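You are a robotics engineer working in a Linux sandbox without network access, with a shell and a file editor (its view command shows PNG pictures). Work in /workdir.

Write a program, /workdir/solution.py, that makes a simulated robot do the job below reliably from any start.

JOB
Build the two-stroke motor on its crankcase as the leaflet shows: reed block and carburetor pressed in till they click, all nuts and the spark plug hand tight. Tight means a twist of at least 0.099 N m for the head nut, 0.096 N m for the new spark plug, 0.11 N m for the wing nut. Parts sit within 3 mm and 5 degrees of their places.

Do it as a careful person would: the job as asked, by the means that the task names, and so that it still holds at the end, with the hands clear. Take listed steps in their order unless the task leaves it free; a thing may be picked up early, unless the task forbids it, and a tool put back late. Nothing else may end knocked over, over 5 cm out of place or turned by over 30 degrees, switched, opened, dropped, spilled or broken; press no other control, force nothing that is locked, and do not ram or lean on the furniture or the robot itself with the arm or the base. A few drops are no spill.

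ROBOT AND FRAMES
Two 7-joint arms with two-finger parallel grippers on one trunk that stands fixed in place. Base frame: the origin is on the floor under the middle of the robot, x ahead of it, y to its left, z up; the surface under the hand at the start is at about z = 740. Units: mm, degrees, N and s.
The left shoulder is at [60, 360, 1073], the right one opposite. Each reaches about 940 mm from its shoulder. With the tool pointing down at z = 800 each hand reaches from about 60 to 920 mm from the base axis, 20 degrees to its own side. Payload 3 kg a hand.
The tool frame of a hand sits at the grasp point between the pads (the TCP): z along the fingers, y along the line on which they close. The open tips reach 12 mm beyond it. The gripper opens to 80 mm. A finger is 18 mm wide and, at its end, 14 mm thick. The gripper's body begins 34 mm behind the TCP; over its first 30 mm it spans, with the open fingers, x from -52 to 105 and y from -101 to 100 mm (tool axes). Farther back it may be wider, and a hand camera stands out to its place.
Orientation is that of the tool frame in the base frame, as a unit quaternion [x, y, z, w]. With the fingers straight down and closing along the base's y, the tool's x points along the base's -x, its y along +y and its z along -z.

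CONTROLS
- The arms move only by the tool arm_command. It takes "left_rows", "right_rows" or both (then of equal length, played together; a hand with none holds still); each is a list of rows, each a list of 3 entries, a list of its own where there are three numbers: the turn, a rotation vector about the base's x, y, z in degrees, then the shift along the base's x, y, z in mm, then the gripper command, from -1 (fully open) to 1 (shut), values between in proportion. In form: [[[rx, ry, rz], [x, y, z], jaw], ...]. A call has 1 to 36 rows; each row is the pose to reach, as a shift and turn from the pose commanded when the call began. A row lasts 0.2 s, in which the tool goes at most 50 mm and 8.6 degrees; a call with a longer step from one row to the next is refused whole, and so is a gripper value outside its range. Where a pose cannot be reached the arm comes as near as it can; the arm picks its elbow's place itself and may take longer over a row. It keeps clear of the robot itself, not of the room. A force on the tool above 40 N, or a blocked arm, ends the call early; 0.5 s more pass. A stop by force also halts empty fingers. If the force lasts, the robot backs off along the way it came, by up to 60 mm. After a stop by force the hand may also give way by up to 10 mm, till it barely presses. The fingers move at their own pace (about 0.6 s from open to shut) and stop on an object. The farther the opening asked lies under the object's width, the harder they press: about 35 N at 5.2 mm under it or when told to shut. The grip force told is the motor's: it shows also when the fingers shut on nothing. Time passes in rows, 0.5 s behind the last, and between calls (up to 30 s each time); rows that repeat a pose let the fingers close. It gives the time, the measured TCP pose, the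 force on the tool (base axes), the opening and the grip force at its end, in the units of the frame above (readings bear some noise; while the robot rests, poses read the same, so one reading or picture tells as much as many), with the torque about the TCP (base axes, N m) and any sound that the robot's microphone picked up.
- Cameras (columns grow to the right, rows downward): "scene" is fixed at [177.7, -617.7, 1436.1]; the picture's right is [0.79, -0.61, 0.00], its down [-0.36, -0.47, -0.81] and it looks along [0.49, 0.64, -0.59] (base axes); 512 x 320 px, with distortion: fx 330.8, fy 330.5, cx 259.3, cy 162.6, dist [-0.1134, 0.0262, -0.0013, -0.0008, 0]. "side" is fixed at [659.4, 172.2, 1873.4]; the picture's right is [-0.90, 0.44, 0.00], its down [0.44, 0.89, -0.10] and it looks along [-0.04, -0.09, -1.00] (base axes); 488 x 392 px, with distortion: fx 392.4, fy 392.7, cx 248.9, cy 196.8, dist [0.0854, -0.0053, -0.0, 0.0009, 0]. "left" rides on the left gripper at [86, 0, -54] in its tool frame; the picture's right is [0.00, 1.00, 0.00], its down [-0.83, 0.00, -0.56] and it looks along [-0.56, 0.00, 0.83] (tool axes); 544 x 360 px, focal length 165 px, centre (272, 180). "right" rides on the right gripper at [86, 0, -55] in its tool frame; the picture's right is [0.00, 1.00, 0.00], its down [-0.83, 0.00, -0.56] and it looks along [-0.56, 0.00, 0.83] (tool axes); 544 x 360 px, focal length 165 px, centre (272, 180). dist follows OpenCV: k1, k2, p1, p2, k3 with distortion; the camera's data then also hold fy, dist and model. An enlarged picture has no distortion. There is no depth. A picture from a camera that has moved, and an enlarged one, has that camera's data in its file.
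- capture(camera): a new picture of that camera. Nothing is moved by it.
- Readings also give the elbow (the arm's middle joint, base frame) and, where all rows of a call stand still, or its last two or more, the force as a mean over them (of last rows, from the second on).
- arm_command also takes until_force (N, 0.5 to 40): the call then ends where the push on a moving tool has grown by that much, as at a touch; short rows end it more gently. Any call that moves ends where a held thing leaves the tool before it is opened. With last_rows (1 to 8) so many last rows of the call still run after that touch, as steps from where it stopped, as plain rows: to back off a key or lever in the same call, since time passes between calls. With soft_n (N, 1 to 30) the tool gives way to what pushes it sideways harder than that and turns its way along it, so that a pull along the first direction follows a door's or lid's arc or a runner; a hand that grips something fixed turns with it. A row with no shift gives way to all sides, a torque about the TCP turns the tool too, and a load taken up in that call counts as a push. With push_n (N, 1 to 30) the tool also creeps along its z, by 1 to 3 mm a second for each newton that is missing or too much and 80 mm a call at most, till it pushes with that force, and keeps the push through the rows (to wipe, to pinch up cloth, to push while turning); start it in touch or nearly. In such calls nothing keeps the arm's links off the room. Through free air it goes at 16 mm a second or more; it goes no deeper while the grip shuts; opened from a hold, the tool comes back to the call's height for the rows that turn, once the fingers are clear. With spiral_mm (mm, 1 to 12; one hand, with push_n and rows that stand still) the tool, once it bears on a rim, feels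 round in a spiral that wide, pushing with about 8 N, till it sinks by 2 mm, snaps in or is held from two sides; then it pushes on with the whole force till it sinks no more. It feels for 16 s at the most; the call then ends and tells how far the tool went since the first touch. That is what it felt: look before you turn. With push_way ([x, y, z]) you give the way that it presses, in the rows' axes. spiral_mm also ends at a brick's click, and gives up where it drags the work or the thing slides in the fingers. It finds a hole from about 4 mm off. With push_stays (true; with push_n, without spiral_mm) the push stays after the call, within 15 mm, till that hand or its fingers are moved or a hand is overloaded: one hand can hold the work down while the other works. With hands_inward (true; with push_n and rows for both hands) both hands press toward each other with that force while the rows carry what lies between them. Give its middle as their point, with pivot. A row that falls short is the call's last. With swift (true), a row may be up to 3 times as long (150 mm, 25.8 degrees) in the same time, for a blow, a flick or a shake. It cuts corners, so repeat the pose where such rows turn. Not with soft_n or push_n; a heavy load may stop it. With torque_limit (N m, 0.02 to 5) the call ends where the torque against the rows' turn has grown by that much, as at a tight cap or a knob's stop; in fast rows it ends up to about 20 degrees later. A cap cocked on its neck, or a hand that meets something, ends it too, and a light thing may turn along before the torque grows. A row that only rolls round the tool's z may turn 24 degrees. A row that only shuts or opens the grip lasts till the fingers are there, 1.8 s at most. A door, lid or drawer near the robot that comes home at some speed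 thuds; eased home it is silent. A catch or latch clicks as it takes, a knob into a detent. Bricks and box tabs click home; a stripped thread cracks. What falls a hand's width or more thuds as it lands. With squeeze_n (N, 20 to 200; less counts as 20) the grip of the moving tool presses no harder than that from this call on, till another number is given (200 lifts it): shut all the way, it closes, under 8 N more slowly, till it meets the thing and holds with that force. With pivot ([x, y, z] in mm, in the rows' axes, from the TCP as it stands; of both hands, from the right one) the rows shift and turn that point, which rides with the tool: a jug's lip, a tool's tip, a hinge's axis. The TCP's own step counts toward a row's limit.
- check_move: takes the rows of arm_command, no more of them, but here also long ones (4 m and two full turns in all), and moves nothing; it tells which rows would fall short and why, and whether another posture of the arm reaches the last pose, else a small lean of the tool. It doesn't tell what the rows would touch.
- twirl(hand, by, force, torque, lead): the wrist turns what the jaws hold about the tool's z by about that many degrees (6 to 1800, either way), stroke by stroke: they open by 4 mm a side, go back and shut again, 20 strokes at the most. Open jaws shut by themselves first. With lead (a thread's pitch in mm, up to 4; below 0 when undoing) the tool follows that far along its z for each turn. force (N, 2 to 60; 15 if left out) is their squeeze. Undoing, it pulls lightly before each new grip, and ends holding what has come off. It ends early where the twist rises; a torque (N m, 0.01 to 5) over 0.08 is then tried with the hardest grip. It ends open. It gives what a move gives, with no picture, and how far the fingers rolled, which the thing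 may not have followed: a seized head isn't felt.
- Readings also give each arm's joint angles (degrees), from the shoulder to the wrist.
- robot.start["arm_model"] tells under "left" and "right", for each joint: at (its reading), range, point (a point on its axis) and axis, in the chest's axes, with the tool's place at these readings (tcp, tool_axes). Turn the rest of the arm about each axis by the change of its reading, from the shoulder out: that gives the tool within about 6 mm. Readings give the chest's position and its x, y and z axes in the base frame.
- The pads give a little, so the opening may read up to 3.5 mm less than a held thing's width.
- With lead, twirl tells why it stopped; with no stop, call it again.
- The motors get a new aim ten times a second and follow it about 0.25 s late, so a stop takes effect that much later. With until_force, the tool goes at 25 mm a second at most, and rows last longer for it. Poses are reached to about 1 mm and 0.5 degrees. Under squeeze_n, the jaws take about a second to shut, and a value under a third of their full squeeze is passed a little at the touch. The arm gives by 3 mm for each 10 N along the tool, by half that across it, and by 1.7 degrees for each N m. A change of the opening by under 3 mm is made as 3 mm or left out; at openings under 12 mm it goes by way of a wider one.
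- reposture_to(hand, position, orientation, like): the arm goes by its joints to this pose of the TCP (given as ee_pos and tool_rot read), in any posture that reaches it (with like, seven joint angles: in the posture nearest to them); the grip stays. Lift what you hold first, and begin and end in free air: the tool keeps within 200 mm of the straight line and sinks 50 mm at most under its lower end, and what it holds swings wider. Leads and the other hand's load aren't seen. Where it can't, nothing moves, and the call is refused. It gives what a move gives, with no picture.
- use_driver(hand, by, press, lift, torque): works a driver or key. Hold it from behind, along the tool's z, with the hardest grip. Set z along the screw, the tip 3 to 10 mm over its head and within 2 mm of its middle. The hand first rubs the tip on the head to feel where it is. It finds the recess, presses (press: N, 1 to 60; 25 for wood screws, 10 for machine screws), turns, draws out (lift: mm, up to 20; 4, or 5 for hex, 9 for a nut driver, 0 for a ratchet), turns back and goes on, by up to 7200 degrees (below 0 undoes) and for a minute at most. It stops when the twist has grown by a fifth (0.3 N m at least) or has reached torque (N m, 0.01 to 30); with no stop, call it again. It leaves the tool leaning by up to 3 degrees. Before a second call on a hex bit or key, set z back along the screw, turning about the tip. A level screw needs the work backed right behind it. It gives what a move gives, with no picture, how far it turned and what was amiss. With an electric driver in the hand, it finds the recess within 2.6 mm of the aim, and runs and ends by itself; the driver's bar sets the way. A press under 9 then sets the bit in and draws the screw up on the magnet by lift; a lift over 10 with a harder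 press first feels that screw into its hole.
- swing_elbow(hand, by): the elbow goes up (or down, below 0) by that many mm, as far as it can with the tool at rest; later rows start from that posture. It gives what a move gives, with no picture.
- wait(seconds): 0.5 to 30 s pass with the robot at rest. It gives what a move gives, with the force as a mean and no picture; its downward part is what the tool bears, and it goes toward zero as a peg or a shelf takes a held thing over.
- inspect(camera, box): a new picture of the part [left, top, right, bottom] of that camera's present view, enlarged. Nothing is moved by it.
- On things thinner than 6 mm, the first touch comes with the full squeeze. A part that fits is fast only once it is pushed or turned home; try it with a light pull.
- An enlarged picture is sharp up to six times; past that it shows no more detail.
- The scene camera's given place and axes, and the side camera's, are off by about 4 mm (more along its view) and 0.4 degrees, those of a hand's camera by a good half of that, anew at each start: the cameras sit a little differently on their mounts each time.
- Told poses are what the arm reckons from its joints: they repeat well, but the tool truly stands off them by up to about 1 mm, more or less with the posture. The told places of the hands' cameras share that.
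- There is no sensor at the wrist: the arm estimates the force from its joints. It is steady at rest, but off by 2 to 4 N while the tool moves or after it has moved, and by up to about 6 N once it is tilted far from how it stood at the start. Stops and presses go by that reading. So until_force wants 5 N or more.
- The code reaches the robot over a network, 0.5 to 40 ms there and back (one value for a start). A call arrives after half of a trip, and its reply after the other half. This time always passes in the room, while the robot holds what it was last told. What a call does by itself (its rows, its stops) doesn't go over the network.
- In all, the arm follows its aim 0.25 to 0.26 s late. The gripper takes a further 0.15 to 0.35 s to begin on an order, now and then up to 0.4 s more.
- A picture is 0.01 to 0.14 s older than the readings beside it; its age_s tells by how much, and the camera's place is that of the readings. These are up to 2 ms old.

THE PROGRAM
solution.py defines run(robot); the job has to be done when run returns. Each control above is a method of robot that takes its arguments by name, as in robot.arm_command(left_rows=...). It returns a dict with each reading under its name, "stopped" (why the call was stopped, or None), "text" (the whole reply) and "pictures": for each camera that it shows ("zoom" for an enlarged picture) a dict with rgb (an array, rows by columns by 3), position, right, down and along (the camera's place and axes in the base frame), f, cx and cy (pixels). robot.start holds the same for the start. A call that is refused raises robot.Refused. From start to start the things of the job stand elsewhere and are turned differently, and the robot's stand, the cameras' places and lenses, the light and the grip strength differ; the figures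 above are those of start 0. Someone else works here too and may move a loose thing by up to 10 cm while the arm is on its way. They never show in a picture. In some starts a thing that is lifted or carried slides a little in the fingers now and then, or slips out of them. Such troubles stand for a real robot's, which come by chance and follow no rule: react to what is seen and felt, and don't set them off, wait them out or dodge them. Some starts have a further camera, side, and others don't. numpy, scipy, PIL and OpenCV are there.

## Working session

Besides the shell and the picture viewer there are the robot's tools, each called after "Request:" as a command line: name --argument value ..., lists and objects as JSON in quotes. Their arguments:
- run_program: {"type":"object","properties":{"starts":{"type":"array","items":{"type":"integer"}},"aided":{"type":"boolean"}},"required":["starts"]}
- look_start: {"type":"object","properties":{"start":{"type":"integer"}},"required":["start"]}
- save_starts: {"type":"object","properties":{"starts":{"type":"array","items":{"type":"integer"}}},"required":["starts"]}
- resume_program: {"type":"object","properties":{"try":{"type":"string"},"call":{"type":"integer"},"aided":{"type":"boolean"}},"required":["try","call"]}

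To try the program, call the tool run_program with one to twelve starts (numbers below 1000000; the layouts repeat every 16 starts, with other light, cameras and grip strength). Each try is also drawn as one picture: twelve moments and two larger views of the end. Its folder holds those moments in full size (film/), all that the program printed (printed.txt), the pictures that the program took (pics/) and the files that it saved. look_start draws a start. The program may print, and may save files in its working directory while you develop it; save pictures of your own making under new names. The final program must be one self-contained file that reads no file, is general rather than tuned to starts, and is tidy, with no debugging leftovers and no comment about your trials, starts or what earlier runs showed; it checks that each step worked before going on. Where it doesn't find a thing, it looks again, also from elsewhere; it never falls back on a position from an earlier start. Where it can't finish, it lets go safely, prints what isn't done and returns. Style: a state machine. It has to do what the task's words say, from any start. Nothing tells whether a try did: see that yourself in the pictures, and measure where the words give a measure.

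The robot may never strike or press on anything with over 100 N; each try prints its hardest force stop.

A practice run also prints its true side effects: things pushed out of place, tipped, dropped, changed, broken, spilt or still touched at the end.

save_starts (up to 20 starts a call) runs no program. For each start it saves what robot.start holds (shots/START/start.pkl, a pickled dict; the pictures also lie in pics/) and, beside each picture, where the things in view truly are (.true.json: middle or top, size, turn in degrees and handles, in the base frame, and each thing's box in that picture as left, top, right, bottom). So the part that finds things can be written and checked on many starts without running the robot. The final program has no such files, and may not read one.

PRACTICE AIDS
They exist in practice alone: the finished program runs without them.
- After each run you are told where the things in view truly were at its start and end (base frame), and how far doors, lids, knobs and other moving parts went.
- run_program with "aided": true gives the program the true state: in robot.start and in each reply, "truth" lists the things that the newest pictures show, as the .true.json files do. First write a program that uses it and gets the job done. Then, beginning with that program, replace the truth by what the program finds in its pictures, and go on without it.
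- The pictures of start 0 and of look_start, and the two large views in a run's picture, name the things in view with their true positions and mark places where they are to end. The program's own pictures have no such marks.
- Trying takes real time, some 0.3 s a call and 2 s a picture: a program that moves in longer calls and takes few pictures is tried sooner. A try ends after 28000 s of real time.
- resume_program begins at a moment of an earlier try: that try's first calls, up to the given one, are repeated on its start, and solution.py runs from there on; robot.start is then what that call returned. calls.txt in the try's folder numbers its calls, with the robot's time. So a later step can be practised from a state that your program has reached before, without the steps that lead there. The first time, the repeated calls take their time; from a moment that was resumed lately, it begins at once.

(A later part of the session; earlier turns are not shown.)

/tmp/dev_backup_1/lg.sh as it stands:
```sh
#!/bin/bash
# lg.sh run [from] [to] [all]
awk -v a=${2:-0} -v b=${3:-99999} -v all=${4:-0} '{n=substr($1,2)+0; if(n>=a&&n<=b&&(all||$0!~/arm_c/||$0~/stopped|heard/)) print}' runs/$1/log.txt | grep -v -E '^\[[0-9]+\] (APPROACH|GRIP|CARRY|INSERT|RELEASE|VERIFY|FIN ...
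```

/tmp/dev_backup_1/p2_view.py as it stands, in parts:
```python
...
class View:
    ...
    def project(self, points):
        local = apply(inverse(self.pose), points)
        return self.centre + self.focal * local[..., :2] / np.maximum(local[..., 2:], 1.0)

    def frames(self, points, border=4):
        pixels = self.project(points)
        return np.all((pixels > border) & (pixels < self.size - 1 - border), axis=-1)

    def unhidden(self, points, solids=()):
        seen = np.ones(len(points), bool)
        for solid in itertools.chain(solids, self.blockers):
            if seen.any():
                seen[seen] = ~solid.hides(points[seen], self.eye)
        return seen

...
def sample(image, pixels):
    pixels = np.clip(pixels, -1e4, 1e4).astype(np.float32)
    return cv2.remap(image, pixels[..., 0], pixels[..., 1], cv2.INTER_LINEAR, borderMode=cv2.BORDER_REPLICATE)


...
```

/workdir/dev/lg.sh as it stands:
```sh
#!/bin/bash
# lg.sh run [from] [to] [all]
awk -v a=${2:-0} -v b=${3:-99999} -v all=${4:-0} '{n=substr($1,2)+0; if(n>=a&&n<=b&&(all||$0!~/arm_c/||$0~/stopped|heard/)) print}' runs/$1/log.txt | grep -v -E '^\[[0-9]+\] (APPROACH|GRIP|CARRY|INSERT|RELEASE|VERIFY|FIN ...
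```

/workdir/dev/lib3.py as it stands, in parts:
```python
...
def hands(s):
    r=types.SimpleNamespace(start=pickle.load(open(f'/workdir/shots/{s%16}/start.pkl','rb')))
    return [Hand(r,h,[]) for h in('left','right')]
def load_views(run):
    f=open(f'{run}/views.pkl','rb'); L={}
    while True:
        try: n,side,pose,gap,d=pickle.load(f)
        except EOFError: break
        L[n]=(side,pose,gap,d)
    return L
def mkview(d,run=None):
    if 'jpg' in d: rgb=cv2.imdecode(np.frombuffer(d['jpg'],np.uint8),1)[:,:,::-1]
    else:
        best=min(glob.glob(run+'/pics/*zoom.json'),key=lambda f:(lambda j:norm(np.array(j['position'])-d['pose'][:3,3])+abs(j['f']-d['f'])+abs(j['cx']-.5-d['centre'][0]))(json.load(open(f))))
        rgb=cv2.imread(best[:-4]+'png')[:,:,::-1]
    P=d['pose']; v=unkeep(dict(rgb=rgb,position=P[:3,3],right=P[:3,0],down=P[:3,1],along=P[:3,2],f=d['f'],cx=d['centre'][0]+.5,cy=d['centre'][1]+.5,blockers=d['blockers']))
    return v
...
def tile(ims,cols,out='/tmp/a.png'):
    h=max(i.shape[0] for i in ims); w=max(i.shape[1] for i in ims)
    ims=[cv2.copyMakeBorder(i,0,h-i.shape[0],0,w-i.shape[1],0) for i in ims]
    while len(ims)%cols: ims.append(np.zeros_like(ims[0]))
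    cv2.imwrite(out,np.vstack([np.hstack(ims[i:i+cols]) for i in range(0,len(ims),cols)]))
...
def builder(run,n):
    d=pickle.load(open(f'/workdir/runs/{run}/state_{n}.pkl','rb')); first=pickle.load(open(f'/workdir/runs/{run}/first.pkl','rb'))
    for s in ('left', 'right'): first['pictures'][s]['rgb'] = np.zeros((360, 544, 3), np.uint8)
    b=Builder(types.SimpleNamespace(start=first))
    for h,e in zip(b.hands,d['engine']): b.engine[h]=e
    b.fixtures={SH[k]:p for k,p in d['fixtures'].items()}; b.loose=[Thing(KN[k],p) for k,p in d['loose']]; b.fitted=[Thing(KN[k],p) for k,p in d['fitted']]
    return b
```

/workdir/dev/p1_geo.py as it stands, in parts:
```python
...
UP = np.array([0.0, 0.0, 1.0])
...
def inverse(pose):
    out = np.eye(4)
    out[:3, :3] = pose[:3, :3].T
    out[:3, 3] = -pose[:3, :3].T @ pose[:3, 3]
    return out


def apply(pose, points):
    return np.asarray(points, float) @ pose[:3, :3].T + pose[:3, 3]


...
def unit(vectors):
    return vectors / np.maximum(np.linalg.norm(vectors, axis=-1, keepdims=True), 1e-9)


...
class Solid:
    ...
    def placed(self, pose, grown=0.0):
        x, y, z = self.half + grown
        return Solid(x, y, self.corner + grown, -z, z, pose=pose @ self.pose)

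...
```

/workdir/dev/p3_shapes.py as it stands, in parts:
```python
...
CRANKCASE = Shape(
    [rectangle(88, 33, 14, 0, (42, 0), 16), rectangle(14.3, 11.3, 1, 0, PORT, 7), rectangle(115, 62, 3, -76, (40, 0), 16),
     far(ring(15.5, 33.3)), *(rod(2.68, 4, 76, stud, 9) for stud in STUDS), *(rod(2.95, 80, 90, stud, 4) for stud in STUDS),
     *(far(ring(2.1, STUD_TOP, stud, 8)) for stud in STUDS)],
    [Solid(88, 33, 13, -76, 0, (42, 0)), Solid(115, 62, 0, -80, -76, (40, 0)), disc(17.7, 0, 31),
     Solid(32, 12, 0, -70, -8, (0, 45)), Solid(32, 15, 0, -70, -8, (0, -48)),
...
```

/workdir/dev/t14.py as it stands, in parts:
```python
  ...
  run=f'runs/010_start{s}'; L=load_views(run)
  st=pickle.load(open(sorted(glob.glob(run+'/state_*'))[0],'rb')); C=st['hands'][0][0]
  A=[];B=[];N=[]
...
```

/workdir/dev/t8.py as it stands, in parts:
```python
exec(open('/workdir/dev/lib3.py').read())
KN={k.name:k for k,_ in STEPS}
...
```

View /tmp/a.png

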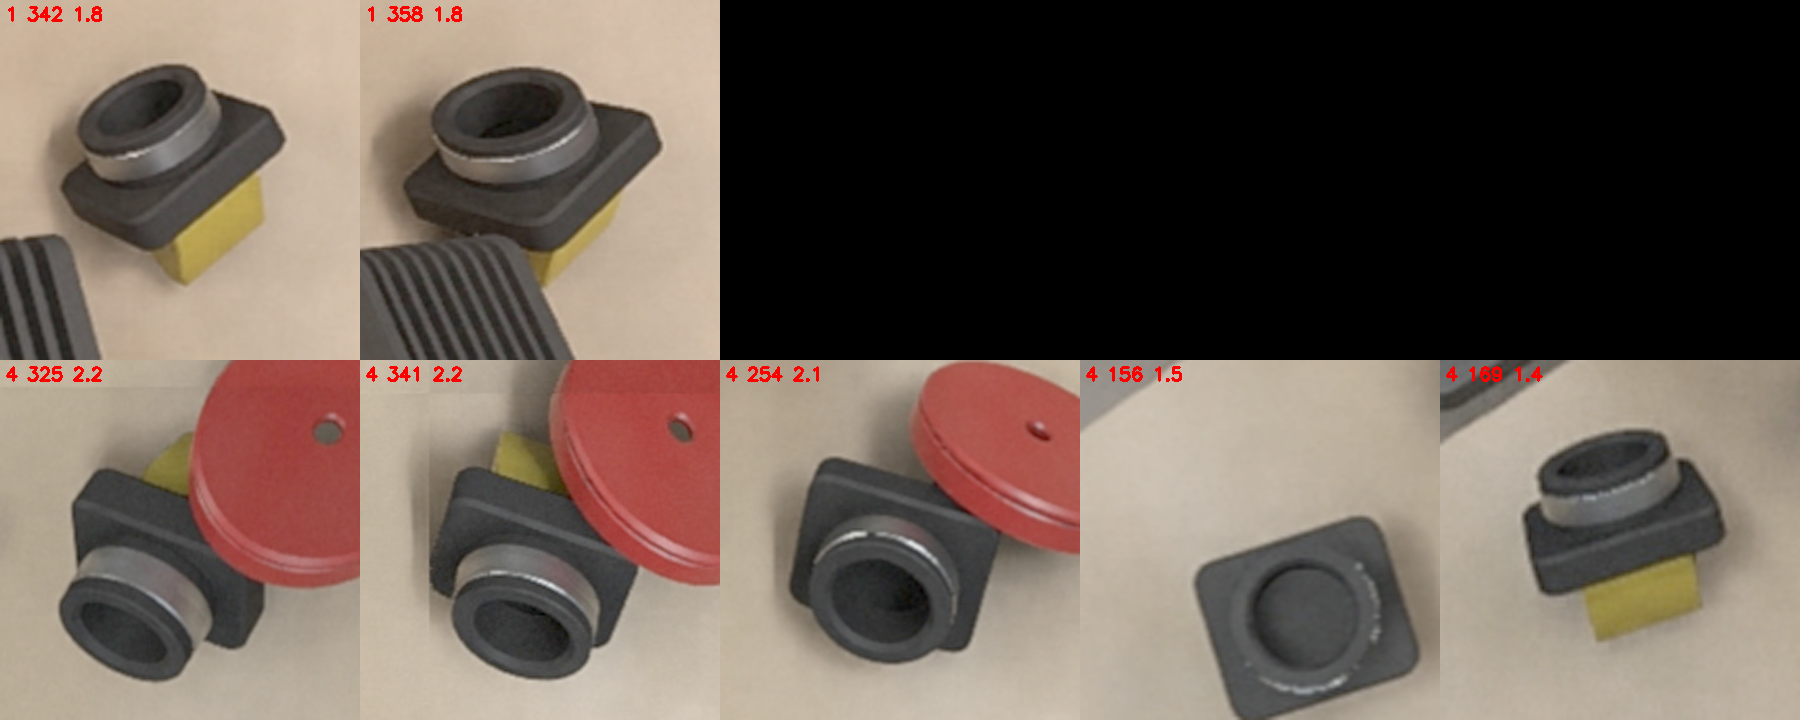

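```bash
cd /workdir; W=200 dev/lg.sh 046_start111 300 420 | grep -v TRUTH | head -40; grep TRUTH runs/046_start111/log.txt | tail -3 | cut -c1-420; cat > /tmp/a.py <<'E'
exec(open('/workdir/dev/lib3.py').read())
ims=[]
run='/workdir/runs/046_start111'; L=load_views(run)
for c in ((677,-31,752),(654,-95,747)):
    C=[]
    for n,(side,pose,gap,d) in L.items():
        if n<337: continue
        P=d['pose']; loc=apply(inverse(P),c); px=d['centre']+d['f']*loc[:2]/loc[2]
        if loc[2]<30: continue
        v=mkview(d)
        if not v.frames(np.array([c],float),5*d['f']/loc[2])[0]: continue
        C.append((d['f']/loc[2],n,px,v))
    C.sort(key=lambda x:-x[0])
    for sc,n,px,v in C[:4]:
        im=cv2.getRectSubPix(v.rgb.astype(np.uint8),(int(60*sc),int(60*sc)),tuple(map(float,px)))[::-1,::-1,::-1]
        im=cv2.resize(im,(300,300),interpolation=cv2.INTER_CUBIC); im=np.clip(255*(im/255.)**0.7,0,255).astype(np.uint8)
        cv2.putText(im,f'{n} {sc:.1f}',(5,20),0,0.6,(0,0,255),2); ims.append(im)
    while len(ims)%4: ims.append(np.zeros((300,300,3),np.uint8))
# rectified base plate
run='/workdir/runs/047_start3'; L=load_views(run); b=builder('047_start3',43) if os.path.exists(run+'/state_43.pkl') else builder('047_start3',sorted(int(f.split('_')[-1][:-4]) for f in glob.glob(run+'/state_*'))[0])
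E_=b.engine[b.hands[1]]
for corner in ((143,-50),(-63,-50),(143,50),(-63,50)):
    c=apply(E_,(*corner,-71)); C=[]
    for n,(side,pose,gap,d) in L.items():
        P=d['pose']; loc=apply(inverse(P),c)
        if loc[2]<30: continue
        px=d['centre']+d['f']*loc[:2]/loc[2]
        if d['f']/loc[2]<1.5 or px.min()<20: continue
        v=mkview(d)
        if v.frames(c[None],20)[0] and v.unhidden(c[None]+3*UP,CRANKCASE.placed(E_))[0]: C.append((d['f']/loc[2]*unit(P[:3,3]-c)[2]**3,n,v))
    if not C: continue
    _,n,v=max(C,key=lambda x:x[0]); g=np.arange(-150,150)/7.5
    X,Y=np.meshgrid(corner[0]+g,corner[1]-g); im=sample(v.rgb,v.project(apply(E_,np.stack([X,Y,0*X-71],-1))))[...,::-1]
    im=np.clip(255*(im/255.)**0.7,0,255).astype(np.uint8).copy(); cv2.drawMarker(im,(150,150),(0,0,255)); cv2.circle(im,(150,150),56,(0,255,0)); ims.append(im)
tile(ims,4)
E
sed -i '1a import os' /tmp/a.py; python /tmp/a.py
```

```text
[300] fit 72 grip NUT (563.21,-102.99,739.76) y-30.2 t0.0 moved [0.18 -0.05 -0.46 0. -0. -0.02] [0.77]
[301] NOTE before [0.02 -0.38 13.95] plan [0. 0. 14.]
[303] fit 73 study_hold NUT (563.31,-102.90,764.86) y-30.0 t0.1 moved [-0.01 -0. 0.12 0.11 -0.09 0.12] [0.71]
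[303] NOTE held [0.03 -0.01 13.83] slid [0. -0.01 -0.12] [-0.13 0.05 -0.12] 0.71
[304] arm_c l 12 [672.9, 49.0, 960.5] F [0.4, 0.2, 1.0] M [-0.04, 0.02, -0.03] gap 0.0 33.1 t 718.8 heard: thud stopped in row 10 (left hand): the held thing left the tool
[304] PRINT head nut: stopped in row 10 (left hand): the held thing left the tool
[304] RECOVER head nut 9
[307] SURVEY head nut 9
[326] found 9 [('pleated filter', array([748., -285.])), ('filter cover', array([777., -366.])), ('head nut', array([646., -146.])), ('reed block', array([849., -194.])), ('carburetor', array([835., -
[326] CHOOSE head nut 9
[326] plan left 2 (646.33,-145.90,740.20) y-33.8 t0.0 hold (0.00,0.00,14.00) y-30.0 t0.0 rock 0.0 yaw 105 rel 0.0 spot False head nut 13
[328] fit 74 approach NUT (645.37,-145.23,740.20) y-32.8 t0.0 moved [-0.3 0.01 0. -0. -0. 0.98] [0.79]
[332] fit 75 grip NUT (645.52,-145.47,739.88) y-32.8 t0.0 moved [0.15 -0.24 -0.33 0. -0. 0.04] [0.79]
[333] NOTE before [0.05 -0.1 14.5 ] plan [0. 0. 14.]
[335] fit 76 study_hold NUT (645.29,-145.22,764.13) y-32.9 t0.1 moved [0.01 0.02 0.05 0.04 -0.01 -0.06] [0.74]
[335] NOTE held [0.07 0.02 14.45] slid [0.02 0.02 -0.05] [-0.02 0.04 0.06] 0.74
[336] arm_c l 12 [692.8, 26.8, 960.8] F [-0.4, -0.2, 0.2] M [-0.09, -0.02, 0.03] gap 0.0 29.1 t 779.6 heard: thud stopped in row 10 (left hand): the held thing left the tool
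[336] PRINT head nut: stopped in row 10 (left hand): the held thing left the tool
[336] RECOVER head nut 9
[339] SURVEY head nut 9
[355] found 10 
[355] CHOOSE head nut 9
[355] plan right 29 (735.22,-222.77,740.20) y21.4 t0.0 hold (0.00,0.00,14.00) y90.0 t0.0 rock 0.0 yaw 30 rel 0.0 spot (535.27,0.00,739.49) y-90.1 t0.0 head nut 13
[358] fit 77 approach NUT (734.38,-224.10,740.20) y21.9 t0.0 moved [-0.18 -0.01 0. 0. 0. 0.5 ] [0.74]
[362] fit 78 grip NUT (735.15,-224.75,740.46) y21.6 t0.0 moved [0.77 -0.65 0.26 0. 0. -0.26] [0.74]
[363] NOTE before [0.59 -0.28 14.01] plan [0. 0. 14.]
[365] fit 79 study_hold NUT (735.18,-224.82,765.06) y21.6 t0.5 moved [-0. 0.03 -0.02 0.48 -0.2 -0.02] [0.75]
[365] NOTE held [0.57 -0.01 14.03] slid [-0.03 -0.01 0.02] [0.37 -0.37 0.03] 0.75
[367] fit 80 study_hold NUT (535.32,0.06,774.59) y-60.3 t0.5 moved [0.02 0.05 -0.13 0.01 0.45 -0.07] [0.77]
[367] NOTE held [0.53 0.02 14.16] slid [-0.04 0.03 0.13] [-0.23 0.38 0.07] 0.77
[367] SET_DOWN head nut 9
[371] CHOOSE head nut 9
[371] plan left 0 (535.67,0.31,739.49) y-60.5 t0.0 hold (0.00,0.00,14.00) y30.0 t0.0 rock 0.0 yaw 45 rel 0.0 spot False head nut 13
[374] fit 81 approach NUT (537.13,0.69,739.50) y-60.5 t0.0 moved [0.14 -0.28 0.01 -0. -0. -0.01] [0.78]
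[378] fit 82 grip NUT (535.35,3.04,738.66) y-62.2 t0.0 moved [-1.79 2.35 -0.83 0. -0. -1.7 ] [0.03]
[378] PRINT head nut: it isn't between the fingers
[378] RECOVER head nut 9
[382] SURVEY head nut 9
[398] found 10 
[398] CHOOSE head nut 9
[449] TRUTH ('head nut', [677.0, -31.0, 752.0], 46.0, 0, [746.0, 758.0]) ('head nut', [654.0, -95.0, 747.0], -124.0, 90, [740.0, 753.0]) ('head nut', [755.0, 53.0, 909.0], -46.0, 0, [903.0, 915.0]) ('head nut', [715.0, 107.0, 909.0], -153.0, 0, [903.0, 915.0])
[470] TRUTH ('head nut', [677.0, -31.0, 752.0], 46.0, 0, [746.0, 758.0]) ('head nut', [654.0, -95.0, 747.0], -124.0, 90, [740.0, 753.0]) ('head nut', [755.0, 53.0, 909.0], -46.0, 0, [903.0, 915.0]) ('head nut', [715.0, 107.0, 909.0], -153.0, 0, [903.0, 915.0])
[471] TRUTH ('head nut', [677.0, -31.0, 752.0], 46.0, 0, [746.0, 758.0]) ('head nut', [654.0, -95.0, 747.0], -124.0, 90, [740.0, 753.0]) ('head nut', [755.0, 53.0, 909.0], -46.0, 0, [903.0, 915.0]) ('head nut', [715.0, 107.0, 909.0], -153.0, 0, [903.0, 915.0])
```

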